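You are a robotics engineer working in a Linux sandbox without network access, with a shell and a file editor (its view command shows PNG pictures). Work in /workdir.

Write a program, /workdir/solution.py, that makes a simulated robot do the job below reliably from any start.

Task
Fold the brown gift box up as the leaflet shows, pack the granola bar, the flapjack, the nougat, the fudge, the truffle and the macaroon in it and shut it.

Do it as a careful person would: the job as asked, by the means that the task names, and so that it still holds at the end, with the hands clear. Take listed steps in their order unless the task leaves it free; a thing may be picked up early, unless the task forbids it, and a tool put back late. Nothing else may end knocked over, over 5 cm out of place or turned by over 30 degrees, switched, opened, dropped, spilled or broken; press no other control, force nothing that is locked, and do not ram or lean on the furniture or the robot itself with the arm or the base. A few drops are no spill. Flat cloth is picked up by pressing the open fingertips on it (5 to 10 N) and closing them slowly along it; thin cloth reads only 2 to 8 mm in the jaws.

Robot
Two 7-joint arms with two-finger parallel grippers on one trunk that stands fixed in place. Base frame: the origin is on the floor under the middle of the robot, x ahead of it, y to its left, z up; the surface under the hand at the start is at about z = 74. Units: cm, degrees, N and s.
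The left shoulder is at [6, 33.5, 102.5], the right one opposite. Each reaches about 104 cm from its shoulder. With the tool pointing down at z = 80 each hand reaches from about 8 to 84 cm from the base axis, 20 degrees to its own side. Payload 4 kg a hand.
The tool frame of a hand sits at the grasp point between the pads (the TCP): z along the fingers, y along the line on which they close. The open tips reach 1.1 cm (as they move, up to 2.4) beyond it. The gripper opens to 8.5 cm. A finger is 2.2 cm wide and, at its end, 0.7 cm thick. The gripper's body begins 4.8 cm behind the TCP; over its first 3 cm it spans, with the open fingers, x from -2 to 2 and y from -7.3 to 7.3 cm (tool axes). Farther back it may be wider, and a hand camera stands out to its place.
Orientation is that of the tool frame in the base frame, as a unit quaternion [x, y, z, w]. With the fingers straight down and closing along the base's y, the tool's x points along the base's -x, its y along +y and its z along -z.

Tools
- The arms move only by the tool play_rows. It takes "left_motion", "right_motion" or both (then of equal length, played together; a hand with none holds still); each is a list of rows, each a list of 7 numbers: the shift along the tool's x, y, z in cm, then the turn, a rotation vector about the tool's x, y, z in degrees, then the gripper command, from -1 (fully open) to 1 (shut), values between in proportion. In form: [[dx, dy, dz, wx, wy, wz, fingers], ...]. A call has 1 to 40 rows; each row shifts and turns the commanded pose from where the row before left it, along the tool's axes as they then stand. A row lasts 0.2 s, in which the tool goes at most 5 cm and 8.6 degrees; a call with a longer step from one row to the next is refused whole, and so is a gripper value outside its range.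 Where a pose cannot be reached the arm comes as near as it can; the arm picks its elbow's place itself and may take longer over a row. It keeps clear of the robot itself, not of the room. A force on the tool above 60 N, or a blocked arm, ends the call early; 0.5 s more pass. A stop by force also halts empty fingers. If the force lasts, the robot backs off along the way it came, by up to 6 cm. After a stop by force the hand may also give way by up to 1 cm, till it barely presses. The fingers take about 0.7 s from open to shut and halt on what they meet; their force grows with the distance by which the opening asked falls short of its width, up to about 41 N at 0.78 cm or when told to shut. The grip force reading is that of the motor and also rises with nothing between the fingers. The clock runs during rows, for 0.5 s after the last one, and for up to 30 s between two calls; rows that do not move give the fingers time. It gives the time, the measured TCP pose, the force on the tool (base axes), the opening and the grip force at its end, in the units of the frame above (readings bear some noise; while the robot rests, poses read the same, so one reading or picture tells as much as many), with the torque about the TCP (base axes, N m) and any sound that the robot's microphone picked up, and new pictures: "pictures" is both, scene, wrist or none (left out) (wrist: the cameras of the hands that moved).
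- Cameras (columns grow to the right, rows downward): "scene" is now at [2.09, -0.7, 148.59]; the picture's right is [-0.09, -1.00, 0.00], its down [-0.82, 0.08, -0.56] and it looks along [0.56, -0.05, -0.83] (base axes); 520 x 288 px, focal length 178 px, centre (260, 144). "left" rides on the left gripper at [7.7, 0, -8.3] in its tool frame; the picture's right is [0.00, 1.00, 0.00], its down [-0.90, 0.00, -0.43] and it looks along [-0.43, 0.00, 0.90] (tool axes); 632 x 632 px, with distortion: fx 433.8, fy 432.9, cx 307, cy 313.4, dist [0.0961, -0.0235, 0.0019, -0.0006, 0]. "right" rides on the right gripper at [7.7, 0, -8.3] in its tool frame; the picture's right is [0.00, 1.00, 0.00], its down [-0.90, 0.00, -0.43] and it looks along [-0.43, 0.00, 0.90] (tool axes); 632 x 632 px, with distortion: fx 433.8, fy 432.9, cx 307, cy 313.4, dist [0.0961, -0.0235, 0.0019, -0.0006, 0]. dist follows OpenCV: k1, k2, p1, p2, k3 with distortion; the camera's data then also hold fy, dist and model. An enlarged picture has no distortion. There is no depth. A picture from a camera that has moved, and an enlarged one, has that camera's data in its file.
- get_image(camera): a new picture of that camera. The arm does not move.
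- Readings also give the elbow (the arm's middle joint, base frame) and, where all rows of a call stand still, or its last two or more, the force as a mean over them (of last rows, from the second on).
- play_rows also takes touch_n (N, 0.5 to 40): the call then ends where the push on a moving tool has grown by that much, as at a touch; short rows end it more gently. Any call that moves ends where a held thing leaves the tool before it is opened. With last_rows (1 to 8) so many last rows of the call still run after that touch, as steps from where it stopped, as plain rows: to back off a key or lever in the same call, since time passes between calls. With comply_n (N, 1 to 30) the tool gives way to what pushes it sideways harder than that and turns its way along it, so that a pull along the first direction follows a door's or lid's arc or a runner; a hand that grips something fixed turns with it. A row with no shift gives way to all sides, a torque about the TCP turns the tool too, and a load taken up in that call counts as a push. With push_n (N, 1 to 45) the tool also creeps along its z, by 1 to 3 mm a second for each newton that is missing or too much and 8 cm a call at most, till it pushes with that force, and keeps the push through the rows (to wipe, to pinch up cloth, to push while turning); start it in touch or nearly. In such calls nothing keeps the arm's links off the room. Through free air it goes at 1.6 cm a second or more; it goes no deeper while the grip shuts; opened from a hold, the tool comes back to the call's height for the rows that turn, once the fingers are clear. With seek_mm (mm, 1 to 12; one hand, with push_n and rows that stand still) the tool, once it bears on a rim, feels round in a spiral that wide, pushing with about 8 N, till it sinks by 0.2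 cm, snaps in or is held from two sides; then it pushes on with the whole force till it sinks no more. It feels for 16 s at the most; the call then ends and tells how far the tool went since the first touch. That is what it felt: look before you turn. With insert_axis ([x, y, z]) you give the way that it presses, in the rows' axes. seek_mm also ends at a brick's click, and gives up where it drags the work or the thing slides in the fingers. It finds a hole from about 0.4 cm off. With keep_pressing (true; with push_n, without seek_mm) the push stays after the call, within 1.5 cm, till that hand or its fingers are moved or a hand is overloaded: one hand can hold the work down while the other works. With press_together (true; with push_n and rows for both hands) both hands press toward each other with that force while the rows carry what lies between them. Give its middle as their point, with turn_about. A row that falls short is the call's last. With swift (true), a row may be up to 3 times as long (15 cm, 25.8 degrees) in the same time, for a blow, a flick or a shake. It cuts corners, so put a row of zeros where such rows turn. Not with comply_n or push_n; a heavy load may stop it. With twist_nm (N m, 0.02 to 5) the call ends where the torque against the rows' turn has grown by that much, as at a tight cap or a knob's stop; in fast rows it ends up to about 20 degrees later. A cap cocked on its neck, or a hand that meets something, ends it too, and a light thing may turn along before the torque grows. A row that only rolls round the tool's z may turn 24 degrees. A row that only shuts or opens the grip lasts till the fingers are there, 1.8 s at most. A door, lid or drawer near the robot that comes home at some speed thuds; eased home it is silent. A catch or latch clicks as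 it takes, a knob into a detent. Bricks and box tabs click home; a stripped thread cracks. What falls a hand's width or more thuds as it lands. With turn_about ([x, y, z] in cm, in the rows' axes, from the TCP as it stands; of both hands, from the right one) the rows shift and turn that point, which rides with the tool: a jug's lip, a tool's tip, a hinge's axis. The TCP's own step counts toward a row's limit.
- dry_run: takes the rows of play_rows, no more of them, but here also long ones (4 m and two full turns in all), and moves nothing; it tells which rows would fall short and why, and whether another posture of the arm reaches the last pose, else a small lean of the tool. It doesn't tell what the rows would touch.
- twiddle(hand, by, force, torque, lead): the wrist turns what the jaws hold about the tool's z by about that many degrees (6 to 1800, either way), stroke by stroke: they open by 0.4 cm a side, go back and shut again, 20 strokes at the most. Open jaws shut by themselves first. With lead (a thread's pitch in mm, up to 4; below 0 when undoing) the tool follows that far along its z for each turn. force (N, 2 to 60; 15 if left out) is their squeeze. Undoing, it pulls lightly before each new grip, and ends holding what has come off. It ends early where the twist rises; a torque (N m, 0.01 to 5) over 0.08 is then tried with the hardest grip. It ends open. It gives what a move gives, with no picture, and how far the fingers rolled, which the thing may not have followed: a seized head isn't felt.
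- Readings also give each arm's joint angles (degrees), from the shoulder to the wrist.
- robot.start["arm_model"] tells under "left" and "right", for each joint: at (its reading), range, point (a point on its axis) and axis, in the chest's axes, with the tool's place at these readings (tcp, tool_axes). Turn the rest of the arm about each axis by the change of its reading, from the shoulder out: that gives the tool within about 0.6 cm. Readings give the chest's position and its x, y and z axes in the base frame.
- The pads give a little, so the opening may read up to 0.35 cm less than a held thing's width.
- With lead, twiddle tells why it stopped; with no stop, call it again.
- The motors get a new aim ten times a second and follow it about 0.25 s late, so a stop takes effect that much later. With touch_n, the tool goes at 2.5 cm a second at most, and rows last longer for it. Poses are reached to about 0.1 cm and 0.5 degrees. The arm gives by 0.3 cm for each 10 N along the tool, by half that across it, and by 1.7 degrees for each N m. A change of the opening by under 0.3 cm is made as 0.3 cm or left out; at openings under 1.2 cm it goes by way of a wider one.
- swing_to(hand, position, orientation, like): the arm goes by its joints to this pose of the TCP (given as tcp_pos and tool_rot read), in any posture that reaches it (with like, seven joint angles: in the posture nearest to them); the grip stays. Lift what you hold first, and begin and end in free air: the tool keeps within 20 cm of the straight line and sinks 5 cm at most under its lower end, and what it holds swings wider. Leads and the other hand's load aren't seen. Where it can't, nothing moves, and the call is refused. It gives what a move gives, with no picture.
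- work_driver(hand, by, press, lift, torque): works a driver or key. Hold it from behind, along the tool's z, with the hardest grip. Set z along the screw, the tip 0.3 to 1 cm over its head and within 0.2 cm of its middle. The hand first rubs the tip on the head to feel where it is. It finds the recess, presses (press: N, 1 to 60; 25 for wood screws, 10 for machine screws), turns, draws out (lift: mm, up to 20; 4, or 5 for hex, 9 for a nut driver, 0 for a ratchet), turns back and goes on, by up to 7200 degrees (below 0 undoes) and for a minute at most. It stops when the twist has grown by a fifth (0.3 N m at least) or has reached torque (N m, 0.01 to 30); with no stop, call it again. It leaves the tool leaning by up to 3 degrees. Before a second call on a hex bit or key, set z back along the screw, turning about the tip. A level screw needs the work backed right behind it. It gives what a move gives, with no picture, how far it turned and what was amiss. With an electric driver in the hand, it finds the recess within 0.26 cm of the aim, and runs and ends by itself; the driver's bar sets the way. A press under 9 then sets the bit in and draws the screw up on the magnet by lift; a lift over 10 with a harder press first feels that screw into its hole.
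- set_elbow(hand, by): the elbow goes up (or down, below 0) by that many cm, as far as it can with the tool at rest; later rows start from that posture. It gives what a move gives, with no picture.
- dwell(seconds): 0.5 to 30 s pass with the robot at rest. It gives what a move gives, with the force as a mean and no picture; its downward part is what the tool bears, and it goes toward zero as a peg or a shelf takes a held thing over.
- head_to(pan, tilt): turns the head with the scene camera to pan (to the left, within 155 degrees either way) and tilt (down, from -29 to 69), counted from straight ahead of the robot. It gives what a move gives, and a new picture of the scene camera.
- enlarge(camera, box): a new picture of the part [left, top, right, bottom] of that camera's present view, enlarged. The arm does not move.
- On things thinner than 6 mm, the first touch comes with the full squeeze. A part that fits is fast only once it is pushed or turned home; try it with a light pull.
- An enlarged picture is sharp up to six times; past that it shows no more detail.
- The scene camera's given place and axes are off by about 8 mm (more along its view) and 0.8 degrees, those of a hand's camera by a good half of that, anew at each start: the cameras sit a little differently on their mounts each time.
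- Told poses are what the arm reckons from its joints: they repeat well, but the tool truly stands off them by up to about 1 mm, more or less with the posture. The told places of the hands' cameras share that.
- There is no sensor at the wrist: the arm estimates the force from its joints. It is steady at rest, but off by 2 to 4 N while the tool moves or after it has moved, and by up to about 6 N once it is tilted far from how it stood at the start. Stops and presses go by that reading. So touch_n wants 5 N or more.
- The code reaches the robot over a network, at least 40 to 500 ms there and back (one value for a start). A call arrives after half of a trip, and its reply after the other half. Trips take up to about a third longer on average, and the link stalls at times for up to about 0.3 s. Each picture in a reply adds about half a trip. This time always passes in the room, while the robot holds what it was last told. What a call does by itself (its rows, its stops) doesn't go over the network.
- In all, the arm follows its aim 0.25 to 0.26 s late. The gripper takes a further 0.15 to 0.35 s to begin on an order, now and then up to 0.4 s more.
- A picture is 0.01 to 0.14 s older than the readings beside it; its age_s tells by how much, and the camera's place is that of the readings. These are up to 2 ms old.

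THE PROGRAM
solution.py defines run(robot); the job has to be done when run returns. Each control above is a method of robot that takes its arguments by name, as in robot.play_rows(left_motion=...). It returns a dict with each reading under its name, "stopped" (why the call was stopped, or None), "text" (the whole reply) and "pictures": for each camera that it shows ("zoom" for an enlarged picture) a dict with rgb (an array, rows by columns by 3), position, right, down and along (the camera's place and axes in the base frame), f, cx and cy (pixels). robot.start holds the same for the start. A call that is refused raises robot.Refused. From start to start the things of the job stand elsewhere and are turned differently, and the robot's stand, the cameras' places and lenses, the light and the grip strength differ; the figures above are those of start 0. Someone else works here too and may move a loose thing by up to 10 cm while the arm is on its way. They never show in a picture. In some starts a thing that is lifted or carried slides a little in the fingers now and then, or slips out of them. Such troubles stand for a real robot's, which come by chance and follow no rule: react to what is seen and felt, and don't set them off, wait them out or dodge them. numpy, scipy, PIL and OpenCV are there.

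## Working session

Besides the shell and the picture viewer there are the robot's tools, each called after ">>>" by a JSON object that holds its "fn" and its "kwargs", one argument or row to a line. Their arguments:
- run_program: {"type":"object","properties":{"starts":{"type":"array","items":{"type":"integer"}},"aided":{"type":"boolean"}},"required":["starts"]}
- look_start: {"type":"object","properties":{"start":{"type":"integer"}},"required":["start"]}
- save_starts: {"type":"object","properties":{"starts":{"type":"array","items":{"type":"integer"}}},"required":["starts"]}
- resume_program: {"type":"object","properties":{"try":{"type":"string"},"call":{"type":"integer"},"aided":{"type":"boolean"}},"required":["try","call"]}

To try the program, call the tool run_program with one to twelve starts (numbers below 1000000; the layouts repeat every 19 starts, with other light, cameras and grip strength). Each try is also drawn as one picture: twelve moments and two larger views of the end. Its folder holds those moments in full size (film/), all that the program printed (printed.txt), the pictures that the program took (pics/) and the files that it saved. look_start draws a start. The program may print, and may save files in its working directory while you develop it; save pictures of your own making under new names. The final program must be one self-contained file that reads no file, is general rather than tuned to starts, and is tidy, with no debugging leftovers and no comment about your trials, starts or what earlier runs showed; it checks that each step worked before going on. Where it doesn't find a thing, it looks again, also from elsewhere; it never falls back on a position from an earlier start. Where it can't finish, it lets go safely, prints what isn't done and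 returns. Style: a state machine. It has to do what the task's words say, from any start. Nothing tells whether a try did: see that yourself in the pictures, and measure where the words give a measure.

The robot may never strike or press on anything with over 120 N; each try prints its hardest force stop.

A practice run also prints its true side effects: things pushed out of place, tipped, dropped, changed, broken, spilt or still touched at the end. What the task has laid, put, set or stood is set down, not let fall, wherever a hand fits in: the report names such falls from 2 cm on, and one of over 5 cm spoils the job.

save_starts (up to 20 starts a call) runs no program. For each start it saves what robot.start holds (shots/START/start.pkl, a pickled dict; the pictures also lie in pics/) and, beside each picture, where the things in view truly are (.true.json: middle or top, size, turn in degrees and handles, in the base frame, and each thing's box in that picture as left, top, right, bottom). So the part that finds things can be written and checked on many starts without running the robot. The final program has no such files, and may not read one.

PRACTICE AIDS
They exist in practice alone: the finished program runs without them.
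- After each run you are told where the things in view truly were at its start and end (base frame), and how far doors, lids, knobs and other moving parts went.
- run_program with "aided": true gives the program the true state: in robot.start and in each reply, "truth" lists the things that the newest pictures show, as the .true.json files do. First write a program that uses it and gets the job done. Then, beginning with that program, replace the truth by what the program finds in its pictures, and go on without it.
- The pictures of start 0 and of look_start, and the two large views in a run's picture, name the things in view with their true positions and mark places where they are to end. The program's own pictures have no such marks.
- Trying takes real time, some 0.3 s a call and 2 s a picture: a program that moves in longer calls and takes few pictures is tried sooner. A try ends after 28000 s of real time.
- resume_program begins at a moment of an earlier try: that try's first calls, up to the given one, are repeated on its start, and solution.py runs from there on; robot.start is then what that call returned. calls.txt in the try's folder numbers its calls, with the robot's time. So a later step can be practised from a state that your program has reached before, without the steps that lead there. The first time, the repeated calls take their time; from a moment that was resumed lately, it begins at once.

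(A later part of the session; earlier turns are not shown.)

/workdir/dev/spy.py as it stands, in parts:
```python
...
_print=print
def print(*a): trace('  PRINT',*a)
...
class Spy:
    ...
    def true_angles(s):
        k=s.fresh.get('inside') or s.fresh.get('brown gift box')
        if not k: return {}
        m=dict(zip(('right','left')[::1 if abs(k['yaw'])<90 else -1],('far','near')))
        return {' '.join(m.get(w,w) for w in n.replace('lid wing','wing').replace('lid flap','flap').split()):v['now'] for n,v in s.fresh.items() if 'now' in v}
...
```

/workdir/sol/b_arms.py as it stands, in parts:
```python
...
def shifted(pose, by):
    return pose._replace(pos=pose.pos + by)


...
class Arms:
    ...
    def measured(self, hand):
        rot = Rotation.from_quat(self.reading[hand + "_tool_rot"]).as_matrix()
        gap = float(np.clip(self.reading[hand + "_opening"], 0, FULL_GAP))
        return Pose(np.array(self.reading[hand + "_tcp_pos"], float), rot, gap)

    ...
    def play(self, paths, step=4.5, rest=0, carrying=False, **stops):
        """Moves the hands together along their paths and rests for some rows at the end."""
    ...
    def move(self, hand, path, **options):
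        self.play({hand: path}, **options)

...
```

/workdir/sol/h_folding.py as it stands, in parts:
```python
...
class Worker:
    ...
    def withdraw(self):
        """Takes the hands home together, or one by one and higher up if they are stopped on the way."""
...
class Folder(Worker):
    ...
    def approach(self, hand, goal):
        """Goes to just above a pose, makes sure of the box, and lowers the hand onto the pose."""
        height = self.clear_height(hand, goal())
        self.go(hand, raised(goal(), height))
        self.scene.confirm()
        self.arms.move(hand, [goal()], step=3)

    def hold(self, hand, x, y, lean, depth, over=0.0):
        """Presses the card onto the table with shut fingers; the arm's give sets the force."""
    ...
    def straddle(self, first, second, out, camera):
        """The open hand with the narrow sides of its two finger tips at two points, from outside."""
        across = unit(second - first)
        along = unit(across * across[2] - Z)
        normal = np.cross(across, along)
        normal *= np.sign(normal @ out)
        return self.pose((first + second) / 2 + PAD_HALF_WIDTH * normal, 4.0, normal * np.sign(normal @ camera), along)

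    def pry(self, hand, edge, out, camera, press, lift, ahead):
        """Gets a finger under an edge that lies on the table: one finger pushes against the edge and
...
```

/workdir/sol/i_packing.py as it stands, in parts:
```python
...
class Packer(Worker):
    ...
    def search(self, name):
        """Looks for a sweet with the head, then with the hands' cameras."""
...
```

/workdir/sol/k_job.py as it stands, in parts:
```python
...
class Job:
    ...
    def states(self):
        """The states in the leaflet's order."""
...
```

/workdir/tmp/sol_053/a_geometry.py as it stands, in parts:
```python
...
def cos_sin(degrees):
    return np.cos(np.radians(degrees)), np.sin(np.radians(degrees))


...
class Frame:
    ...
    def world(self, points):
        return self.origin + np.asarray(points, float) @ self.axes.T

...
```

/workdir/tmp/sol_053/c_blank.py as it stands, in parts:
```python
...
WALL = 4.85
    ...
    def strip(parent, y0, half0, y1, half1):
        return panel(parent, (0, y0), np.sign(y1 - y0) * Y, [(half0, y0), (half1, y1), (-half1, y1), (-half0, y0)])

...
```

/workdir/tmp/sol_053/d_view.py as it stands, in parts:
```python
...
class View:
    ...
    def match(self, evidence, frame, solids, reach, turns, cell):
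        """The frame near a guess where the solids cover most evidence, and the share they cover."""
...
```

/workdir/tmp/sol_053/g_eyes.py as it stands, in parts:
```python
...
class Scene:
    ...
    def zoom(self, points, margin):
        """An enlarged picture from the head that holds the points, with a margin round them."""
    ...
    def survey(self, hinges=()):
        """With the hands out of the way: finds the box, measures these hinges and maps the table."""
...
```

```bash
cd /workdir; dev/pa; python3 dev/prystat.py 054 | sed -n '/near side/,$p'
```

```text
== 054_start39 @cameras:8 @far side:39 @front ears:103
  #397 The box is folded, packed and shut.
  #397 END 423 800 ffe=90 fwg=93 f=89 fw=89 iw=96 l=92 nfe=90 wt=83
== 054_start40 @cameras:8 @near side:57 @far wing:215 fudge:350,363,380
  #65 TEXT 80 the right upper arm leant on something, up to 31 N
  #65 TEXT 80 stopped in row 5 (right hand): the arm was blocked (upper arm on something outside); the commanded
  #65 TEXT 81 the right upper arm leant on something, up to 46 N
  #65 TEXT 81 stopped in row 2 (right hand): the arm was blocked (upper arm on something outside); the commanded
  #350 fudge: it slipped out of the fingers
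  #363 find_stray fudge 0.00 [ 11.8 -13.4 51. ]
  #363 find_stray fudge 0.00 [12.8 10.4 39. ]
  #363 find_stray fudge 0.90 [ -3.8 6.5 -90. ]
  #363 pick_up fudge -0.82 [ -2.2 2.4 -16.5]
  #363 fudge: it has been moved
  #380 find_stray fudge 0.00 [ 11.3 2.1 -57. ]
  #380 find_stray fudge 0.00 [12.3 -5.8 18. ]
  #380 find_stray fudge 0.94 [-4.6 -2.3 -7.5]
  #445 The box is folded, packed and shut.
  #445 END 470 853 ffe=90 fs=89 fwg=93 f=86 fw=89 iw=96 l=93 wt=82
== 054_start42 @cameras:8,16,24 @near side:72,143 near side:80,94,109,126,151,169,187,201
  #80 near side: the edge slipped off the fingers
  #94 near side: the edge slipped off the fingers
  #187 near side: the edge slipped off the fingers
  #201 Stopping, since near side does not succeed. Not done: near side, back ears, front ears, front crease, fro
  #201 END 219 417 ffe=-9
== 054_start44 @cameras:8 near side:56,70,85,99 @back crease:200 near wing:272,286
  #56 near side: the edge slipped off the fingers
  #70 near side: the edge slipped off the fingers
  #85 near side: the edge slipped off the fingers
  #272 near wing: the edge slipped off the fingers
  #447 The box is folded, packed and shut.
  #447 END 471 935 bw=89 fbe=90 ffe=90 f=89 fw=90 iw=98 nfe=90 wt=81
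== 054_start45 @cameras:8 near side:57,74,91,108,133,147,165,179 @near side:125 @back crease:277 near wing:349,364,378,392
  #133 near side: the edge slipped off the fingers
  #165 near side: the edge slipped off the fingers
  #349 near wing: the edge slipped off the fingers
  #364 near wing: the edge slipped off the fingers
  #378 near wing: the edge slipped off the fingers
  #484 TEXT 496 stopped in row 12 (left hand): the force on the tool changed by as much as was asked; the comman
  #558 The box is folded, packed and shut.
  #558 END 583 1161 ffe=90 fwg=93 f=86 fw=90 iw=98 l=93 nfe=90 wt=81
== 054_start49 @cameras:8 @near side:58 near side:66,83 near wing:244,261
  #418 The box is folded, packed and shut.
  #418 END 442 822 ffe=90 fwg=93 f=86 fw=90 iw=99 l=94 nfe=90 wt=80
== 054_start54 @cameras:8 @front crease:119,127 @near wing:238,246,254,262 near wing:270,288
  #385 find_stray flapjack 0.79 [-2.4 0.6 81. ]
  #408 TEXT 420 stopped in row 7 (right hand): the force on the tool changed by as much as was asked; the comman
  #468 The box is folded, packed and shut.
  #468 END 491 882 ffe=90 fs=90 f=85 fw=90 iw=98 l=94 nfe=90 wt=81
== 054_start57 @cameras:8 near side:57,74,88,102 near wing:264,281
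  #74 near side: the edge slipped off the fingers
  #88 near side: the edge slipped off the fingers
  #445 The box is folded, packed and shut.
  #445 END 469 932 ffe=90 f=88 fw=90 iw=98 l=92 nfe=90 nwg=92 wt=81
== 054_start59 @cameras:8 @near side:57 @back crease:168 macaroon:380,392
  #65 TEXT 80 the right upper arm leant on something, up to 49 N
  #65 TEXT 80 stopped in row 5 (right hand): the arm was blocked (upper arm on something outside); the commanded
  #65 TEXT 81 the right upper arm leant on something, up to 59 N
  #65 TEXT 81 stopped in row 4 (right hand): the arm was blocked (upper arm on something outside); the commanded
  #364 TEXT 373 stopped in row 15 (right hand): the force on the tool changed by as much as was asked; the comma
  #380 macaroon: it slipped out of the fingers
  #413 The box is folded, packed and shut.
  #413 END 438 810 ffe=90 fwg=92 f=88 fw=89 iw=97 l=92 nfe=90 wt=82
== 054_start66 @near wing:211
  #378 The box is folded, packed and shut.
  #378 END 403 850 ffe=90 fwg=92 f=90 fw=90 iw=99 l=91 nfe=90 wt=80
== 054_start69 @cameras:8,16 near side:64,81 near wing:245,259,273,287,309 @near wing:301
  #213 err [-0.14 -0.38  0.66]
  #245 near wing: the edge slipped off the fingers
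  #259 near wing: the edge slipped off the fingers
  #273 near wing: the edge slipped off the fingers
  #287 near wing: the edge slipped off the fingers
  #478 err [-0.11 -0.32 -0.35]
  #478 The box is folded, packed and shut.
  #478 END 501 947 bw=87 fbe=90 ffe=90 f=87 fw=90 iw=99 nfe=90 wt=80
== 054_start73 @cameras:8,16,24,32,40,49,57,65 @far side:97 @front crease:183 @near wing:294,302,310,318 nougat:400,416
  #400 find_stray nougat 0.00 [11.7 7. 9. ]
  #400 find_stray nougat 0.52 [ 4.8 -12.4 -39. ]
  #400 plan nougat left 2.4 90 -32 [ 3.6 -0.3 270. ]
  #400 pick_up nougat 0.12 [ 2.4 1. 63. ]
  #400 nougat: it has been moved
  #435 find_stray flapjack 0.80 [-2.3 0.5 82.5]
  #517 The box is folded, packed and shut.
  #517 END 541 984 ffe=90 fwg=92 f=88 fw=90 iw=98 l=92 nfe=90 wt=81
near side l
   054_42  c89  lag1 0.35 z0.25 F5,5 | lag2 0.00 z+0.15 F-2,1 hold+0.18 a=- FAIL
   054_42  c103 lag1 0.33 z0.27 F7,3 | lag2 -0.03 z+0.19 F-1,-1 hold+0.26 a=- FAIL
   054_42  c118 lag1 0.33 z0.26 F6,7 | lag2 0.26 z-0.01 F7,-1 hold+0.22 a=- FAIL
   054_42  c135 lag1 0.35 z0.26 F7,7 | lag2 0.42 z-0.10 F7,0 hold+0.36 a=- FAIL
   054_42  c160 lag1 0.39 z0.25 F5,7 | lag2 0.38 z+0.01 F4,3 hold+0.19 a=- FAIL
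   054_42  c178 lag1 0.34 z0.25 F7,9 | lag2 0.39 z-0.09 F7,-1 hold+0.31 a=- FAIL
   054_42  c196 lag1 0.40 z0.26 F7,9 | lag2 0.02 z+0.11 F1,2 hold+0.16 a=- FAIL
   054_42  c210 lag1 0.38 z0.26 F8,9 | lag2 0.43 z-0.12 F6,-0 hold+0.33 a=- 
   054_44  c65  lag1 0.28 z0.26 F7,1 | lag2 0.01 z+0.11 F1,3 hold+0.20 a=- FAIL
   054_44  c79  lag1 0.29 z0.26 F9,3 | lag2 -0.16 z+0.14 F-0,1 hold+0.31 a=- FAIL
   054_44  c94  lag1 0.27 z0.25 F9,7 | lag2 -0.13 z+0.15 F-0,2 hold+0.22 a=- FAIL
   054_44  c108 lag1 0.29 z0.24 F7,5 | lag2 0.44 z-0.11 F7,-1 hold+0.37 a=3 
   054_69  c73  lag1 0.33 z0.25 F6,10 | lag2 0.44 z-0.07 F7,3 hold+0.18 a=- FAIL
   054_69  c90  lag1 0.29 z0.23 F6,9 | lag2 0.44 z-0.11 F6,2 hold+0.27 a=7 
near side r
   054_39  c73  lag1 0.35 z0.24 F7,8 | lag2 0.43 z-0.06 F8,-0 hold+0.19 a=- 
   054_40  c74  lag1 0.48 z0.21 F7,12 | lag2 0.36 z-0.03 F5,6 hold+0.23 a=2 
   054_45  c66  lag1 0.39 z0.27 F10,12 | lag2 0.32 z+0.00 F8,4 hold+0.28 a=- FAIL
   054_45  c83  lag1 0.46 z0.25 F9,14 | lag2 0.41 z-0.03 F8,2 hold+0.21 a=- FAIL
   054_45  c100 lag1 0.56 z0.22 F10,11 | lag2 0.34 z+0.11 F6,7 hold+0.08 a=- FAIL
   054_45  c117 lag1 0.51 z0.25 F9,10 | lag2 0.49 z-0.09 F7,3 hold+0.23 a=- FAIL
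   054_45  c142 lag1 0.48 z0.26 F8,10 | lag2 0.15 z+0.12 F2,5 hold+0.13 a=- FAIL
   054_45  c156 lag1 0.44 z0.24 F9,11 | lag2 0.20 z+0.15 F3,3 hold+0.22 a=- FAIL
   054_45  c174 lag1 0.33 z0.24 F9,7 | lag2 0.01 z+0.13 F4,5 hold+0.22 a=- FAIL
   054_45  c188 lag1 0.36 z0.25 F8,7 | lag2 0.48 z-0.12 F9,-0 hold+0.34 a=6 
   054_49  c75  lag1 0.32 z0.22 F4,7 | lag2 0.44 z-0.11 F6,1 hold+0.14 a=- FAIL
   054_49  c92  lag1 0.32 z0.21 F5,6 | lag2 0.46 z-0.08 F6,-1 hold+0.20 a=7 
   054_54  c66  lag1 0.25 z0.24 F6,3 | lag2 0.43 z-0.12 F7,1 hold+0.13 a=8 
   054_57  c66  lag1 0.29 z0.24 F7,8 | lag2 0.34 z-0.06 F6,4 hold+0.25 a=- FAIL
   054_57  c83  lag1 0.32 z0.26 F7,8 | lag2 -0.03 z+0.11 F1,5 hold+0.27 a=- FAIL
   054_57  c97  lag1 0.33 z0.24 F6,9 | lag2 -0.05 z+0.12 F1,5 hold+0.13 a=- FAIL
   054_57  c111 lag1 0.35 z0.23 F7,7 | lag2 0.43 z-0.09 F6,-0 hold+0.25 a=7 
   054_59  c74  lag1 0.47 z0.26 F8,12 | lag2 0.32 z-0.07 F6,2 hold+0.20 a=- 
   054_66  c58  lag1 0.32 z0.29 F7,8 | lag2 0.38 z-0.12 F6,-2 hold+0.19 a=7 
   054_73  c131 lag1 0.33 z0.29 F6,9 | lag2 0.48 z-0.13 F5,0 hold+0.13 a=7 
near wing l
   054_39  c243 lag1 0.32 z0.25 F7,8 | lag2 0.52 z-0.04 F9,1 hold+0.19 a=5 
   054_40  c250 lag1 0.44 z0.25 F7,6 | lag2 0.53 z-0.09 F8,-3 hold+0.13 a=11 
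   054_45  c358 lag1 0.28 z0.23 F5,3 | lag2 -0.02 z+0.15 F1,0 hold+0.21 a=- FAIL
   054_45  c373 lag1 0.25 z0.24 F6,4 | lag2 0.03 z+0.15 F2,1 hold+0.26 a=- FAIL
   054_45  c387 lag1 0.23 z0.24 F7,4 | lag2 0.05 z+0.13 F2,-0 hold+0.17 a=- FAIL
   054_45  c401 lag1 0.21 z0.24 F6,4 | lag2 0.69 z-0.07 F13,-0 hold+0.32 a=2 
   054_49  c253 lag1 0.31 z0.24 F6,9 | lag2 0.53 z-0.09 F7,0 hold+0.21 a=- FAIL
   054_49  c270 lag1 0.29 z0.27 F7,8 | lag2 0.56 z-0.11 F8,-1 hold+0.29 a=10 
   054_54  c279 lag1 0.44 z0.24 F5,8 | lag2 0.57 z-0.05 F6,1 hold+0.08 a=- FAIL
   054_54  c297 lag1 0.34 z0.25 F3,6 | lag2 0.67 z-0.10 F6,-4 hold+0.14 a=9 
   054_57  c273 lag1 0.33 z0.23 F8,6 | lag2 0.45 z-0.01 F7,6 hold+0.26 a=- FAIL
   054_57  c290 lag1 0.31 z0.25 F8,7 | lag2 0.61 z-0.08 F12,0 hold+0.29 a=4 
   054_59  c249 lag1 0.35 z0.24 F8,10 | lag2 0.59 z-0.12 F8,1 hold+0.12 a=10 
   054_66  c228 lag1 0.22 z0.27 F6,7 | lag2 0.54 z-0.10 F9,-1 hold+0.22 a=10 
   054_73  c336 lag1 0.35 z0.23 F9,9 | lag2 0.50 z-0.11 F9,-2 hold+0.18 a=10 
near wing r
   054_44  c281 lag1 0.31 z0.21 F5,8 | lag2 0.04 z+0.15 F-1,1 hold+0.11 a=- FAIL
   054_44  c295 lag1 0.20 z0.20 F4,4 | lag2 0.66 z-0.08 F10,1 hold+0.18 a=6 
   054_69  c254 lag1 0.26 z0.23 F3,3 | lag2 0.08 z+0.17 F0,-1 hold+0.12 a=- FAIL
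   054_69  c268 lag1 0.22 z0.24 F4,3 | lag2 0.07 z+0.13 F-1,2 hold+0.19 a=- FAIL
   054_69  c282 lag1 0.19 z0.24 F4,2 | lag2 -0.02 z+0.14 F0,0 hold+0.14 a=- FAIL
   054_69  c296 lag1 0.24 z0.25 F4,4 | lag2 -0.00 z+0.13 F-1,-0 hold+0.21 a=- FAIL
   054_69  c318 lag1 0.29 z0.24 F4,8 | lag2 0.61 z-0.11 F8,-5 hold+0.09 a=10 
```

```bash
cd /workdir; dev/mv 054_start40 69 82 | cut -c1-190; python3 - <<'E'
import glob,re
o=[]
for d in sorted(glob.glob('/workdir/runs/05[014]_*')):
    box=None; best=(0,)
    for l in open(d+'/moves.txt'):
        m=re.match(r'\s*confirm \d+ (\[[^]]*\])',l)
        if m: box=m[1]; continue
        m=re.search(r' E (-?\d+)',l)
        if m and box and int(m[1])<best[0]: best=(int(m[1]),l.split()[0],l.split()[2][:22],re.sub(r'\s+',' ',box))
    if best[0]<-27: print(d[-11:],*best)
E
cat > dev/x4.py <<'E'
def prepare():
    old=Job.step_through
    def steps(self,states):
        old(self,states[:2]+[states[2]._replace(done=lambda:self.finished['near side'],work=lambda:None)])
        arms,sc,F=self.arms,self.scene,self.folder; f=open('pry.txt','w')
        for name,hand,holder,hy,depth,hinge,length in (('near side',F.front,F.back,.5,1.4,np.array([-8.65,-4,0]),WALL),('near wing',F.back,F.front,18.4,1.6,np.array([-8.2,21.9,0]),4.0)):
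          for rep in range(2):
            for brace,more,lift in ((0,0,.8),(.45,0,.8),(.45,.12,.8),(.45,.12,.65),(.7,.2,.8),(.45,.12,1.0)):
                try:
                    F.hold(holder,0,hy,45,depth); out=-X; ahead=Y; edge=hinge+length*out; press=2.72/length+more
                    def at(o1,u1,o2,u2): return F.straddle(edge+o1*out+u1*Z+2.65*ahead,edge+o2*out+u2*Z-2.65*ahead,out,X)
                    F.approach(hand,lambda:at(.8,1.2,1.4,1.2)); sc.zoom(sc.box.world([edge+2*X+4*Y,edge+2*X-4*Y]),1)
                    h0=arms.measured(holder).pos; o=[]
                    def rd(): o.append(f"{F.lag(hand)@out:.2f},{F.lag(hand)[2]:+.2f},h{(arms.measured(holder).pos-h0)[0]:+.2f},a{SPY.true_angles().get(name,-9):.0f}")
                    arms.play({hand:[at(.8,-.2,1.4,-.2),at(-.45,-.2,.15,-.2)],holder:[arms.aim[holder]]*5+[shifted(arms.aim[holder],sc.box.axes@out*brace)]},step=.4,rest=1); rd()
                    lag=F.lag(hand); edge=edge+(lag@out-.38)*out+(lag[2]-.2)*Z; i=-press-.07
                    arms.move(hand,[at(-press,-.1,.6-press,-.1),at(i,lift,i+.6,.15)],step=.2); rd()
                    arms.move(hand,[at(i,lift,i,.15),at(i+.52,lift,i-.08,.15),at(i+.52,.15,i-.08,.15)],step=.2,rest=1); rd()
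                    def arc(a): c,s=cos_sin(a); return at(*(length*(c-1)-.7,length*s-.7)*2)
                    arms.move(hand,[arc(16),arc(20)]); rd()
                    _print(name[5:],brace,more,lift,*o,file=f,flush=True)
                    arms.move(hand,[at(1.5,1,1.5,1),at(1.5,3,1.5,3),at(-2,3,-2,3),at(-2,0,-2,0)],step=1,rest=3); arms.move(hand,[at(-2,7,-2,7)])
                except Setback as e: _print(name[5:],brace,more,lift,e,file=f,flush=True); F.withdraw(); sc.survey()
          F.withdraw(); sc.survey()
    Job.step_through=steps
E
cat > dev/ps.py <<'E'
import glob,sys,collections,re,numpy as np
R=collections.defaultdict(list)
for f in sorted(glob.glob(f'/workdir/runs/{sys.argv[1]}_*/pry.txt')):
    for l in open(f):
        a=l.split(); k=tuple(x for x in a if ',' not in x); v=[[float(x.lstrip('ha')) for x in p.split(',')] for p in a if ',' in p]
        if len(v)>=4: R[k].append(v)
        else: print(f[-18:],l[:70].strip())
for k,v in R.items():
    v=np.array(v); m=np.median(v,0)
    print(*k,'| lag',*m[:,0].round(2),'| hold',*m[:,2].round(2),'|',' '.join('/'.join(f'{x:.0f}' for x in r[1:,3]) for r in v))
E
dev/mk dev/x4.py
```

```text
69 126 fold_side/hold l [0 0.5 1.6] d[0.04 -0.02 -0.02] F[1 -1 0] 0.0 15 E -23 ffe=-15 fs=87 j7 [74, 17] 
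70 128 fold_side/hold l [0.1 0.4 0.6] d[0.08 -0.04 1.23] F[-1 8 24] 0.0 16 E -23 ffe=-15 fs=87 j7 [77, 17] 
71 131 bend/pry/approach/go l [0.1 0.4 0.6] d[0.09 -0.06 1.23] F[-1 7 24] 0.0 16 r [-15.7 -4 7.3] d[-0.04 -0.11 -0.02] F[-1 -3 0] 4.0 0 E -18 fs=87 j7 [77, -12] 
 confirm 72 [40.5 -12.1 0.5] err [0.08 0.06 0.08] 
73 132 fold_side/bend/pry/approach l [0.1 0.5 0.6] d[0.09 -0.07 1.23] F[-1 7 24] 0.0 15 r [-15.7 -3.9 1.2] d[-0.02 -0.04 -0.04] F[-1 -1 0] 4.0 0 E -14 fs=87 j7 [77, 10] 
74 135 fold_side/bend/pry l [0.1 0.5 0.6] d[0.1 -0.08 1.23] F[-0 6 23] 0.0 15 r [-14.9 -3.9 0] d[-0.48 -0.07 0.21] F[-7 -2 12] 4.08 2 E -14 fs=87 j7 [77, 14] 
75 138 fold_side/bend/pry l [0.3 0.4 0.6] d[0.33 -0.15 1.26] F[0 5 23] 0.0 15 r [-14.6 -4.3 0.1] d[-0.36 -0.1 -0.03] F[-5 -5 6] 4.05 1 E -28 fs=87 ns=2 j7 [77, 78] 
76 142 fold_side/bend l [0.6 0.4 0.6] d[0.63 -0.13 1.25] F[4 3 22] 0.0 15 r [-6.6 -3.7 2.1] d[-0.37 0.34 0.49] F[-9 -1 19] 4.23 5 E -34 fs=87 nfe=-16 ns=143 j7 [77, 95] 
77 150 fold_side/bend l [0.6 0.4 0.6] d[0.63 -0.15 1.25] F[4 2 22] 0.0 15 r [-6.4 -3.8 1.8] d[-0.15 0.28 0.19] F[-4 -0 12] 4.17 3 E -34 fs=87 nfe=-45 ns=151 j7 [77, 95] 
78 152 fold_side/bend l [0.6 0.4 0.6] d[0.64 -0.13 1.25] F[1 1 1] 0.0 16 r [-8 -3.9 3.2] d[4.4 0.16 -2.62] F[1 -3 -0] 4.0 0 E -33 fs=87 nfe=-20 ns=108 j7 [77, 95] STOP 
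79 153 fold_side/bend l [0.7 0.4 0.6] d[0.65 -0.15 1.24] F[6 4 21] 0.0 15 r [-12.4 -4.1 5.8] d[-0.04 -0.06 -0.02] F[2 -3 -0] 4.0 0 E -34 fs=87 nfe=-20 ns=88 j7 [77, 93] 
80 155 withdraw/go_home l [0.6 6.2 9.3] d[-4.36 -42.33 -15.25] F[2 1 -0] 0.0 15 r [-6.7 -8.8 13.1] d[-11.04 10.11 -10.93] F[-1 -3 -1] 0.0 21 E -43 fs=87 nfe=-20 ns=88 j7 [45, 120] STOP 
81 156 withdraw l [0.6 6.2 9.3] d[-0.02 0.02 0.02] F[2 1 -2] 0.0 16 r [-6.9 -8.4 14] d[-0.2 0.35 -13.98] F[1 -2 0] 0.0 21 E -42 fs=87 nfe=-20 ns=88 j7 [45, 124] STOP 
82 166 withdraw/swing_home l [0.6 6.2 9.3] d[-0.03 0.02 0.02] F[1 1 -2] 0.0 15 E -23 fs=87 ns=88 j7 [45, 17] 
051_start45 -31 253 lift_front [ 45.5 -17.4 7.1]
051_start53 -28 82 fold_ears/hold/approac [39. -5.9 -4.2]
051_start55 -30 279 pack/transfer/carry [52.8 -2.3 -4.8]
054_start40 -43 80 withdraw/go_home [ 40.5 -12.1 0.5]
054_start59 -42 80 withdraw/go_home [ 40.4 -11.9 0.5]
```

>>> {"fn": "run_program", "kwargs": {
  "starts": [42,44,45,57,69],
  "aided": true
}}

```text
start 42: the program ran to its end; ended at 627 s after 437 calls; force stops 0; side effects: none; picture: runs/055_start42/film.png
truly, at the start (base frame, cm): brown gift box middle [47.1, -8.3, 74.1], turned 157.0 degrees; granola bar middle [58.8, 11.8, 74.8], turned -86.0 degrees; brown gift box inside top [47.1, -8.4, 74.3], turned 157.0 degrees; flapjack middle [73.7, 13.1, 74.9], turned -173.0 degrees; nougat middle [75.3, 19.7, 75.0], turned -87.0 degrees; fudge middle [77.3, -14.9, 75.0], turned 88.0 degrees; truffle middle [69.5, -22.2, 75.1], turned 122.0 degrees; macaroon middle [74.5, -6.3, 75.1], turned -172.0 degrees; brown gift box left back ear middle [53.2, -22.3, 74.1], turned to 0.0 degrees (shut 90.0, open 0.0); brown gift box left lid wing middle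 [48.2, -31.5, 74.1], turned to 0.0 degrees (shut 90.0, open 0.0); brown gift box back wall middle [43.0, -18.0, 74.1], turned to -0.0 degrees (shut 90.0, open 0.0); brown gift box lid middle [39.0, -27.3, 74.1], turned to -0.0 degrees (shut 90.0, open 0.0); brown gift box inner wall middle [53.4, 6.4, 74.1], turned to -0.0 degrees (shut 90.0, open 0.0); brown gift box right front ear middle [41.2, 5.9, 74.1], turned to -0.0 degrees (shut 90.0, open 0.0); brown gift box wall top middle [52.4, 4.0, 74.1], turned to -0.0 degrees (shut 90.0, open 0.0); brown gift box left side middle [57.3, -12.6, 74.1], turned to -0.0 degrees (shut 90.0, open 0.0)
truly, at the end (base frame, cm): brown gift box middle [48.1, 3.7, 74.2], turned 171.0 degrees; granola bar middle [62.7, 19.7, 74.8], turned -130.0 degrees; brown gift box inside top [48.1, 3.5, 74.3], turned 171.0 degrees; flapjack middle [73.7, 13.1, 74.9], turned -173.0 degrees; nougat middle [75.3, 19.7, 75.0], turned -87.0 degrees; fudge middle [77.3, -14.9, 75.0], turned 88.0 degrees; truffle middle [69.5, -22.2, 75.1], turned 122.0 degrees; macaroon middle [74.5, -6.3, 75.1], turned -172.0 degrees; brown gift box lid flap middle [43.4, -26.2, 74.2], turned to 0.0 degrees (shut 90.0, open 0.0); brown gift box lid middle [44.9, -16.7, 74.1], turned to 0.0 degrees (shut 90.0, open 0.0); brown gift box left lid wing middle [54.8, -18.5, 74.2], turned to 0.1 degrees (shut 90.0, open 0.0); brown gift box right lid wing middle [35.0, -15.4, 74.2], turned to 0.1 degrees (shut 90.0, open 0.0); brown gift box inner wall middle [50.6, 19.5, 74.2], turned to 0.0 degrees (shut 90.0, open 0.0); brown gift box wall top middle [50.2, 16.9, 74.2], turned to 0.0 degrees (shut 90.0, open 0.0); brown gift box right front ear middle [38.9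, 16.0, 74.2], turned to 0.0 degrees (shut 90.0, open 0.0); brown gift box left back ear middle [55.8, -8.1, 76.5], turned to -11.5 degrees (shut 90.0, open 0.0)
truly, parts that move: brown gift box left back ear turns from 90 (shut) to 0 (open) degrees: 0 at the start, -27.4 to 0.1 on the way, -11.5 at the end; brown gift box left lid wing turns from 90 (shut) to 0 (open) degrees: 0 at the start, 0 to 0.1 on the way, 0.1 at the end; brown gift box back wall turns from 90 (shut) to 0 (open) degrees: -0 at the start, -0 to -0 on the way, -0 at the end; brown gift box lid turns from 90 (shut) to 0 (open) degrees: -0 at the start, -0 to -0 on the way, 0 at the end; brown gift box inner wall turns from 90 (shut) to 0 (open) degrees: -0 at the start, -0 to -0 on the way, 0 at the end; brown gift box right front ear turns from 90 (shut) to 0 (open) degrees: -0 at the start, -0 to 0.1 on the way, 0 at the end; brown gift box wall top turns from 90 (shut) to 0 (open) degrees: -0 at the start, -0 to -0 on the way, 0 at the end; brown gift box left side turns from 90 (shut) to 0 (open) degrees: -0 at the start, -0 to 146 on the way, 85.4 at the end

start 44: the program ran to its end; ended at 676 s after 430 calls; force stops 0; side effects: none; picture: runs/055_start44/film.png
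truly, at the start (base frame, cm): brown gift box middle [47.1, -5.9, 74.1], turned 164.0 degrees; granola bar middle [68.5, -3.0, 74.8], turned -62.0 degrees; brown gift box inside top [47.0, -6.1, 74.3], turned 164.0 degrees; flapjack middle [62.6, 14.0, 74.9], turned 39.0 degrees; nougat middle [62.9, -19.8, 75.0], turned 129.0 degrees; fudge middle [71.3, -19.9, 75.0], turned -169.0 degrees; truffle middle [69.4, -33.7, 75.1], turned -162.0 degrees; macaroon middle [65.2, -27.1, 75.1], turned -9.0 degrees; brown gift box inner wall middle [51.4, 9.5, 74.1], turned to 0.0 degrees (shut 90.0, open 0.0); brown gift box wall top middle [50.6, 6.9, 74.1], turned to -0.0 degrees (shut 90.0, open 0.0); brown gift box front wall middle [49.9, 4.2, 74.1], turned to -0.0 degrees (shut 90.0, open 0.0); brown gift box right front ear middle [39.3, 7.4, 74.1], turned to -0.0 degrees (shut 90.0, open 0.0); brown gift box left front ear middle [60.6, 1.4, 74.1], turned to -0.0 degrees (shut 90.0, open 0.0); brown gift box left lid wing middle [51.1, -28.8, 74.1], turned to 0.0 degrees (shut 90.0, open 0.0); brown gift box lid middle [41.5, -25.8, 74.1], turned to 0.0 degrees (shut 90.0, open 0.0); brown gift box left back ear middle [54.9, -19.0, 74.1], turned to 0.0 degrees (shut 90.0, open 0.0)
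truly, at the end (base frame, cm): brown gift box middle [41.3, 2.6, 74.2], turned -179.0 degrees; granola bar middle [68.5, -3.0, 74.8], turned -62.0 degrees; brown gift box inside top [41.3, 2.5, 74.3], turned -179.0 degrees; flapjack middle [62.6, 14.0, 74.9], turned 39.0 degrees; nougat middle [62.9, -19.8, 75.0], turned 129.0 degrees; fudge middle [71.3, -19.9, 75.0], turned -169.0 degrees; truffle middle [69.4, -33.7, 75.1], turned -162.0 degrees; macaroon middle [65.2, -27.1, 75.1], turned -9.0 degrees; brown gift box lid flap middle [41.9, -27.6, 74.2], turned to 0.0 degrees (shut 90.0, open 0.0); brown gift box lid middle [41.7, -18.0, 74.1], turned to 0.0 degrees (shut 90.0, open 0.0); brown gift box left lid wing middle [51.8, -18.1, 74.2], turned to 0.1 degrees (shut 90.0, open 0.0); brown gift box right lid wing middle [31.7, -18.5, 74.3], turned to 5.1 degrees (shut 90.0, open 0.0); brown gift box inner wall middle [41.0, 18.6, 74.2], turned to -0.0 degrees (shut 90.0, open 0.0); brown gift box left back ear middle [50.9, -7.6, 76.5], turned to -12.8 degrees (shut 90.0, open 0.0); brown gift box wall top middle [41.0, 16.0, 74.2], turned to -0.0 degrees (shut 90.0, open 0.0); brown gift box left front ear middle [50.5, 13.5, 76.5], turned to -12.8 degrees (shut 90.0, open 0.0)
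truly, parts that move: brown gift box inner wall turns from 90 (shut) to 0 (open) degrees: 0 at the start, 0 to 0 on the way, -0 at the end; brown gift box wall top turns from 90 (shut) to 0 (open) degrees: -0 at the start, -0 to -0 on the way, -0 at the end; brown gift box front wall turns from 90 (shut) to 0 (open) degrees: -0 at the start, -0 to -0 on the way, 0 at the end; brown gift box right front ear turns from 90 (shut) to 0 (open) degrees: -0 at the start, -0 to 0.1 on the way, 0.1 at the end; brown gift box left front ear turns from 90 (shut) to 0 (open) degrees: -0 at the start, -28.7 to -0 on the way, -12.8 at the end; brown gift box left lid wing turns from 90 (shut) to 0 (open) degrees: 0 at the start, 0 to 0.1 on the way, 0.1 at the end; brown gift box lid turns from 90 (shut) to 0 (open) degrees: 0 at the start, 0 to 0.1 on the way, 0 at the end; brown gift box left back ear turns from 90 (shut) to 0 (open) degrees: 0 at the start, -28.6 to 0.1 on the way, -12.8 at the end

start 45: the program ran to its end; ended at 821 s after 495 calls; force stops 0; side effects: none; picture: runs/055_start45/film.png
truly, at the start (base frame, cm): brown gift box middle [43.5, -13.4, 74.1], turned 21.0 degrees; granola bar middle [61.6, 13.8, 74.8], turned 173.0 degrees; brown gift box inside top [43.4, -13.2, 74.3], turned 21.0 degrees; flapjack middle [70.0, 8.1, 74.9], turned -94.0 degrees; nougat middle [67.0, -21.6, 75.0], turned -147.0 degrees; fudge middle [72.2, -28.0, 75.0], turned 168.0 degrees; truffle middle [67.6, -40.1, 75.1], turned -121.0 degrees; macaroon middle [60.4, -5.7, 75.1], turned 63.0 degrees; brown gift box right lid wing middle [45.2, 9.8, 74.1], turned to 0.0 degrees (shut 90.0, open 0.0); brown gift box right back ear middle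 [49.9, 0.4, 74.1], turned to 0.0 degrees (shut 90.0, open 0.0); brown gift box inner wall middle [49.3, -28.3, 74.1], turned to 0.0 degrees (shut 90.0, open 0.0); brown gift box wall top middle [48.3, -25.8, 74.1], turned to -0.0 degrees (shut 90.0, open 0.0); brown gift box lid middle [36.0, 5.8, 74.1], turned to -0.0 degrees (shut 90.0, open 0.0); brown gift box lid flap middle [32.5, 14.8, 74.1], turned to 0.0 degrees (shut 90.0, open 0.0); brown gift box front wall middle [47.3, -23.2, 74.1], turned to -0.0 degrees (shut 90.0, open 0.0); brown gift box back wall middle [39.6, -3.5, 74.1], turned to -0.0 degrees (shut 90.0, open 0.0)
truly, at the end (base frame, cm): brown gift box middle [43.4, -10.1, 74.2], turned 9.0 degrees; granola bar middle [61.6, 13.8, 74.8], turned 173.0 degrees; brown gift box inside top [43.3, -9.9, 74.3], turned 9.0 degrees; flapjack middle [70.0, 8.1, 74.9], turned -94.0 degrees; nougat middle [67.0, -21.6, 75.0], turned -147.0 degrees; fudge middle [72.2, -28.0, 75.0], turned 168.0 degrees; truffle middle [67.6, -40.1, 75.1], turned -121.0 degrees; macaroon middle [60.4, -5.7, 75.1], turned 63.0 degrees; brown gift box inner wall middle [45.9, -25.9, 74.2], turned to -0.0 degrees (shut 90.0, open 0.0); brown gift box wall top middle [45.5, -23.2, 74.2], turned to -0.0 degrees (shut 90.0, open 0.0); brown gift box right front ear middle [54.3, -19.2, 76.5], turned to -11.2 degrees (shut 90.0, open 0.0); brown gift box front wall middle [45.0, -20.5, 74.2], turned to 0.0 degrees (shut 90.0, open 0.0); brown gift box left front ear middle [34.1, -22.4, 74.3], turned to 0.1 degrees (shut 90.0, open 0.0); brown gift box lid flap middle [38.6, 19.8, 74.2], turned to 0.0 degrees (shut 90.0, open 0.0); brown gift box right side middle [52.1,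 -8.7, 76.6], turned to 85.3 degrees (shut 90.0, open 0.0); brown gift box left side middle [32.4, -11.8, 74.3], turned to 4.1 degrees (shut 90.0, open 0.0)
truly, parts that move: brown gift box right lid wing turns from 90 (shut) to 0 (open) degrees: 0 at the start, 0 to 0.1 on the way, 0.1 at the end; brown gift box right back ear turns from 90 (shut) to 0 (open) degrees: 0 at the start, -26.5 to 0 on the way, -11.2 at the end; brown gift box inner wall turns from 90 (shut) to 0 (open) degrees: 0 at the start, 0 to 0 on the way, -0 at the end; brown gift box wall top turns from 90 (shut) to 0 (open) degrees: -0 at the start, -0 to -0 on the way, -0 at the end; brown gift box lid turns from 90 (shut) to 0 (open) degrees: -0 at the start, -0 to 0.1 on the way, 0 at the end; brown gift box lid flap turns from 90 (shut) to 0 (open) degrees: 0 at the start, 0 to 0 on the way, 0 at the end; brown gift box front wall turns from 90 (shut) to 0 (open) degrees: -0 at the start, -0 to -0 on the way, 0 at the end; brown gift box back wall turns from 90 (shut) to 0 (open) degrees: -0 at the start, -0.1 to -0 on the way, -0 at the end

start 57: the program ran to its end; ended at 670 s after 429 calls; force stops 0; side effects: none; picture: runs/055_start57/film.png
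truly, at the start (base frame, cm): brown gift box middle [45.6, -4.4, 74.1], turned 13.0 degrees; granola bar middle [62.2, 20.0, 74.8], turned -64.0 degrees; brown gift box inside top [45.5, -4.2, 74.3], turned 13.0 degrees; flapjack middle [66.6, 5.4, 74.9], turned 64.0 degrees; nougat middle [67.0, -13.9, 75.0], turned -178.0 degrees; fudge middle [70.9, -20.9, 75.0], turned -83.0 degrees; truffle middle [69.5, -6.0, 75.1], turned 135.0 degrees; macaroon middle [63.3, -19.9, 75.1], turned -180.0 degrees; brown gift box right lid wing middle [50.7, 18.3, 74.1], turned to 0.0 degrees (shut 90.0, open 0.0); brown gift box right back ear middle [54.0, 8.3, 74.1], turned to 0.0 degrees (shut 90.0, open 0.0); brown gift box lid middle [41.0, 15.7, 74.1], turned to 0.0 degrees (shut 90.0, open 0.0); brown gift box back wall middle [43.2, 5.9, 74.1], turned to -0.0 degrees (shut 90.0, open 0.0); brown gift box lid flap middle [38.8, 25.1, 74.1], turned to 0.0 degrees (shut 90.0, open 0.0); brown gift box right side middle [56.4, -1.9, 74.1], turned to 0.0 degrees (shut 90.0, open 0.0); brown gift box left lid wing middle [31.1, 13.8, 74.1], turned to 0.0 degrees (shut 90.0, open 0.0); brown gift box left front ear middle [37.2, -17.3, 74.1], turned to -0.0 degrees (shut 90.0, open 0.0)
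truly, at the end (base frame, cm): brown gift box middle [40.2, -7.1, 74.2], turned -3.0 degrees; granola bar middle [62.2, 20.0, 74.8], turned -64.0 degrees; brown gift box inside top [40.2, -7.0, 74.3], turned -3.0 degrees; flapjack middle [66.6, 5.4, 74.9], turned 64.0 degrees; nougat middle [67.0, -13.9, 75.0], turned -178.0 degrees; fudge middle [70.9, -20.9, 75.0], turned -83.0 degrees; truffle middle [69.5, -6.0, 75.1], turned 135.0 degrees; macaroon middle [63.3, -19.9, 75.1], turned -180.0 degrees; brown gift box right front ear middle [49.1, -18.3, 76.5], turned to -12.1 degrees (shut 90.0, open 0.0); brown gift box inner wall middle [39.4, -23.1, 74.2], turned to -0.0 degrees (shut 90.0, open 0.0); brown gift box wall top middle [39.6, -20.4, 74.2], turned to -0.0 degrees (shut 90.0, open 0.0); brown gift box front wall middle [39.7, -17.7, 74.2], turned to 0.0 degrees (shut 90.0, open 0.0); brown gift box lid flap middle [41.7, 23.1, 74.2], turned to 0.0 degrees (shut 90.0, open 0.0); brown gift box right side middle [49.0, -7.6, 76.6], turned to 85.8 degrees (shut 90.0, open 0.0); brown gift box left front ear middle [28.6, -17.3, 74.3], turned to 0.1 degrees (shut 90.0, open 0.0); brown gift box lid middle [41.2, 13.5, 74.1], turned to 0.0 degrees (shut 90.0, open 0.0)
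truly, parts that move: brown gift box right lid wing turns from 90 (shut) to 0 (open) degrees: 0 at the start, 0 to 0.1 on the way, 0.1 at the end; brown gift box right back ear turns from 90 (shut) to 0 (open) degrees: 0 at the start, -27.9 to 0 on the way, -12.1 at the end; brown gift box lid turns from 90 (shut) to 0 (open) degrees: 0 at the start, 0 to 0 on the way, 0 at the end; brown gift box back wall turns from 90 (shut) to 0 (open) degrees: -0 at the start, -0 to -0 on the way, -0 at the end; brown gift box lid flap turns from 90 (shut) to 0 (open) degrees: 0 at the start, 0 to 0 on the way, 0 at the end; brown gift box right side turns from 90 (shut) to 0 (open) degrees: 0 at the start, 0 to 146.6 on the way, 85.8 at the end; brown gift box left lid wing turns from 90 (shut) to 0 (open) degrees: 0 at the start, 0 to 15.8 on the way, 0.2 at the end; brown gift box left front ear turns from 90 (shut) to 0 (open) degrees: -0 at the start, -0 to 0.1 on the way, 0.1 at the end

start 69: the program ran to its end; ended at 661 s after 439 calls; force stops 0; side effects: none; picture: runs/055_start69/film.png
truly, at the start (base frame, cm): brown gift box middle [43.2, -8.3, 74.1], turned 155.0 degrees; granola bar middle [52.0, 19.6, 74.8], turned 159.0 degrees; brown gift box inside top [43.1, -8.5, 74.3], turned 155.0 degrees; flapjack middle [58.9, 11.9, 74.9], turned 46.0 degrees; nougat middle [69.4, -4.4, 75.0], turned -54.0 degrees; fudge middle [66.1, 12.3, 75.0], turned -3.0 degrees; truffle middle [67.5, -24.0, 75.1], turned -93.0 degrees; macaroon middle [63.3, -8.7, 75.1], turned 178.0 degrees; brown gift box left back ear middle [48.7, -22.5, 74.1], turned to 0.0 degrees (shut 90.0, open 0.0); brown gift box left lid wing middle [43.3, -31.5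, 74.1], turned to 0.0 degrees (shut 90.0, open 0.0); brown gift box back wall middle [38.6, -17.9, 74.1], turned to -0.0 degrees (shut 90.0, open 0.0); brown gift box left side middle [53.2, -13.0, 74.1], turned to -0.0 degrees (shut 90.0, open 0.0); brown gift box lid middle [34.3, -27.0, 74.1], turned to -0.0 degrees (shut 90.0, open 0.0); brown gift box inner wall middle [50.0, 6.2, 74.1], turned to 0.0 degrees (shut 90.0, open 0.0); brown gift box lid flap middle [30.2, -35.6, 74.1], turned to 0.0 degrees (shut 90.0, open 0.0); brown gift box wall top middle [48.9, 3.7, 74.1], turned to -0.0 degrees (shut 90.0, open 0.0)
truly, at the end (base frame, cm): brown gift box middle [42.0, -2.1, 74.2], turned -180.0 degrees; granola bar middle [52.1, 19.8, 74.8], turned 162.0 degrees; brown gift box inside top [42.0, -2.2, 74.3], turned -180.0 degrees; flapjack middle [59.5, 14.4, 74.9], turned 57.0 degrees; nougat middle [69.4, -4.4, 75.0], turned -54.0 degrees; fudge middle [66.1, 12.3, 75.0], turned -3.0 degrees; truffle middle [67.5, -24.0, 75.1], turned -93.0 degrees; macaroon middle [63.3, -8.7, 75.1], turned 178.0 degrees; brown gift box lid flap middle [42.1, -32.3, 74.2], turned to 0.0 degrees (shut 90.0, open 0.0); brown gift box lid middle [42.0, -22.7, 74.1], turned to -0.0 degrees (shut 90.0, open 0.0); brown gift box left lid wing middle [52.1, -23.0, 74.2], turned to 0.1 degrees (shut 90.0, open 0.0); brown gift box right lid wing middle [32.0, -23.0, 74.3], turned to 5.6 degrees (shut 90.0, open 0.0); brown gift box left back ear middle [51.4, -12.5, 76.5], turned to -11.6 degrees (shut 90.0, open 0.0); brown gift box back wall middle [42.0, -12.6, 74.1], turned to 0.0 degrees (shut 90.0, open 0.0); brown gift box right back ear middle [31.0, -12.6, 74.2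], turned to 0.3 degrees (shut 90.0, open 0.0); brown gift box inner wall middle [42.0, 13.9, 74.2], turned to -0.0 degrees (shut 90.0, open 0.0)
truly, parts that move: brown gift box left back ear turns from 90 (shut) to 0 (open) degrees: 0 at the start, -27.7 to 0 on the way, -11.6 at the end; brown gift box left lid wing turns from 90 (shut) to 0 (open) degrees: 0 at the start, 0 to 0.1 on the way, 0.1 at the end; brown gift box back wall turns from 90 (shut) to 0 (open) degrees: -0 at the start, -0 to -0 on the way, 0 at the end; brown gift box left side turns from 90 (shut) to 0 (open) degrees: -0 at the start, -0 to 146.1 on the way, 85.5 at the end; brown gift box lid turns from 90 (shut) to 0 (open) degrees: -0 at the start, -0 to -0 on the way, -0 at the end; brown gift box inner wall turns from 90 (shut) to 0 (open) degrees: 0 at the start, 0 to 0 on the way, -0 at the end; brown gift box lid flap turns from 90 (shut) to 0 (open) degrees: 0 at the start, 0 to 0 on the way, 0 at the end; brown gift box wall top turns from 90 (shut) to 0 (open) degrees: -0 at the start, -0 to -0 on the way, 0 at the end
```

```bash
cd /workdir; dev/pa; python3 dev/ps.py 055
```

```text
== 055_start42 @cameras:8,16
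  #64 The box is folded, packed and shut.
  #64 END 437 627 fbe=-12
== 055_start44 @cameras:8
  #57 The box is folded, packed and shut.
  #57 END 430 675 fbe=-13 ffe=-13 nwg=5
== 055_start45 @cameras:8 @far side:41,49,57,65,74,82,90,98
  #123 The box is folded, packed and shut.
  #123 END 495 820 ffe=-11 fs=85 ns=4
== 055_start57 @cameras:8
  #57 The box is folded, packed and shut.
  #57 END 429 669 ffe=-12 fs=86
== 055_start69 @cameras:8,16
  #64 The box is folded, packed and shut.
  #64 END 439 660 fbe=-12 nwg=6
55_start69/pry.txt wing 0.45 0.12 1.0 the right hand cannot get there
side 0 0 0.8 | lag 0.34 0.35 0.35 0.49 | hold 0.01 0.11 0.16 0.2 | 6/6/13 6/-0/-0 1/-0/1 1/-0/0 6/6/15 8/7/15 6/0/-0 7/6/15 5/1/8 7/6/14
side 0.45 0 0.8 | lag 0.36 0.42 0.48 0.65 | hold -0.01 0.0 0.03 0.06 | 7/6/13 7/6/14 1/-0/0 6/6/13 7/6/14 8/8/16 6/6/14 7/7/16 6/6/13 7/7/14
side 0.45 0.12 0.8 | lag 0.36 0.54 0.55 0.64 | hold -0.01 0.01 0.07 0.08 | 6/6/14 7/6/14 6/5/13 6/6/14 7/6/14 9/8/17 6/6/15 8/7/16 6/6/14 7/6/14
side 0.45 0.12 0.65 | lag 0.36 0.54 0.55 0.66 | hold -0.01 0.02 0.07 0.09 | 5/5/13 5/5/12 4/5/12 5/5/12 5/5/13 8/8/16 5/5/14 7/6/15 5/5/13 6/5/13
side 0.7 0.2 0.8 | lag 0.34 0.63 0.64 0.66 | hold -0.02 -0.01 0.03 0.04 | 7/6/14 7/6/14 6/6/14 6/6/14 7/6/15 10/10/18 7/6/14 8/8/17 7/6/14 7/7/15
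side 0.45 0.12 1.0 | lag 0.35 0.52 0.54 0.61 | hold -0.01 0.01 0.07 0.08 | 8/7/15 8/7/15 0/-0/1 8/8/15 9/8/17 12/12/21 8/8/16 12/12/20 8/8/15 9/8/16
wing 0 0 0.8 | lag 0.36 0.33 0.32 0.32 | hold 0.0 0.16 0.26 0.26 | 0/0/0 0/-0/0 1/0/0 9/8/15 0/0/6 0/0/5 7/7/10 8/7/12 7/6/12 10/9/15
wing 0.45 0 0.8 | lag 0.4 0.42 0.52 0.56 | hold -0.01 0.04 0.06 0.06 | 0/0/0 0/0/4 9/8/14 10/9/16 0/0/6 10/8/16 8/8/11 8/8/13 9/8/14 10/10/16
wing 0.45 0.12 0.8 | lag 0.4 0.46 0.52 0.51 | hold -0.01 0.08 0.1 0.1 | 0/0/4 0/-0/0 8/8/13 10/11/17 0/0/4 10/9/16 8/8/12 8/8/12 8/8/14 12/11/18
wing 0.45 0.12 0.65 | lag 0.38 0.5 0.57 0.5 | hold -0.01 0.1 0.13 0.13 | 0/0/0 0/-0/0 6/7/13 10/10/17 0/0/5 9/8/16 6/7/11 6/7/12 7/7/13 11/10/18
wing 0.7 0.2 0.8 | lag 0.39 0.6 0.55 0.44 | hold -0.02 0.04 0.08 0.08 | 0/-0/0 0/0/0 8/9/15 13/13/19 0/0/3 1/0/1 8/8/13 9/9/14 8/8/15 14/14/20
wing 0.45 0.12 1.0 | lag 0.38 0.46 0.44 0.4 | hold -0.01 0.06 0.16 0.16 | 0/-0/0 1/0/6 11/10/16 17/16/23 0/-0/0 1/0/1 11/10/14 11/10/16 12/11/17 18/18/25
```

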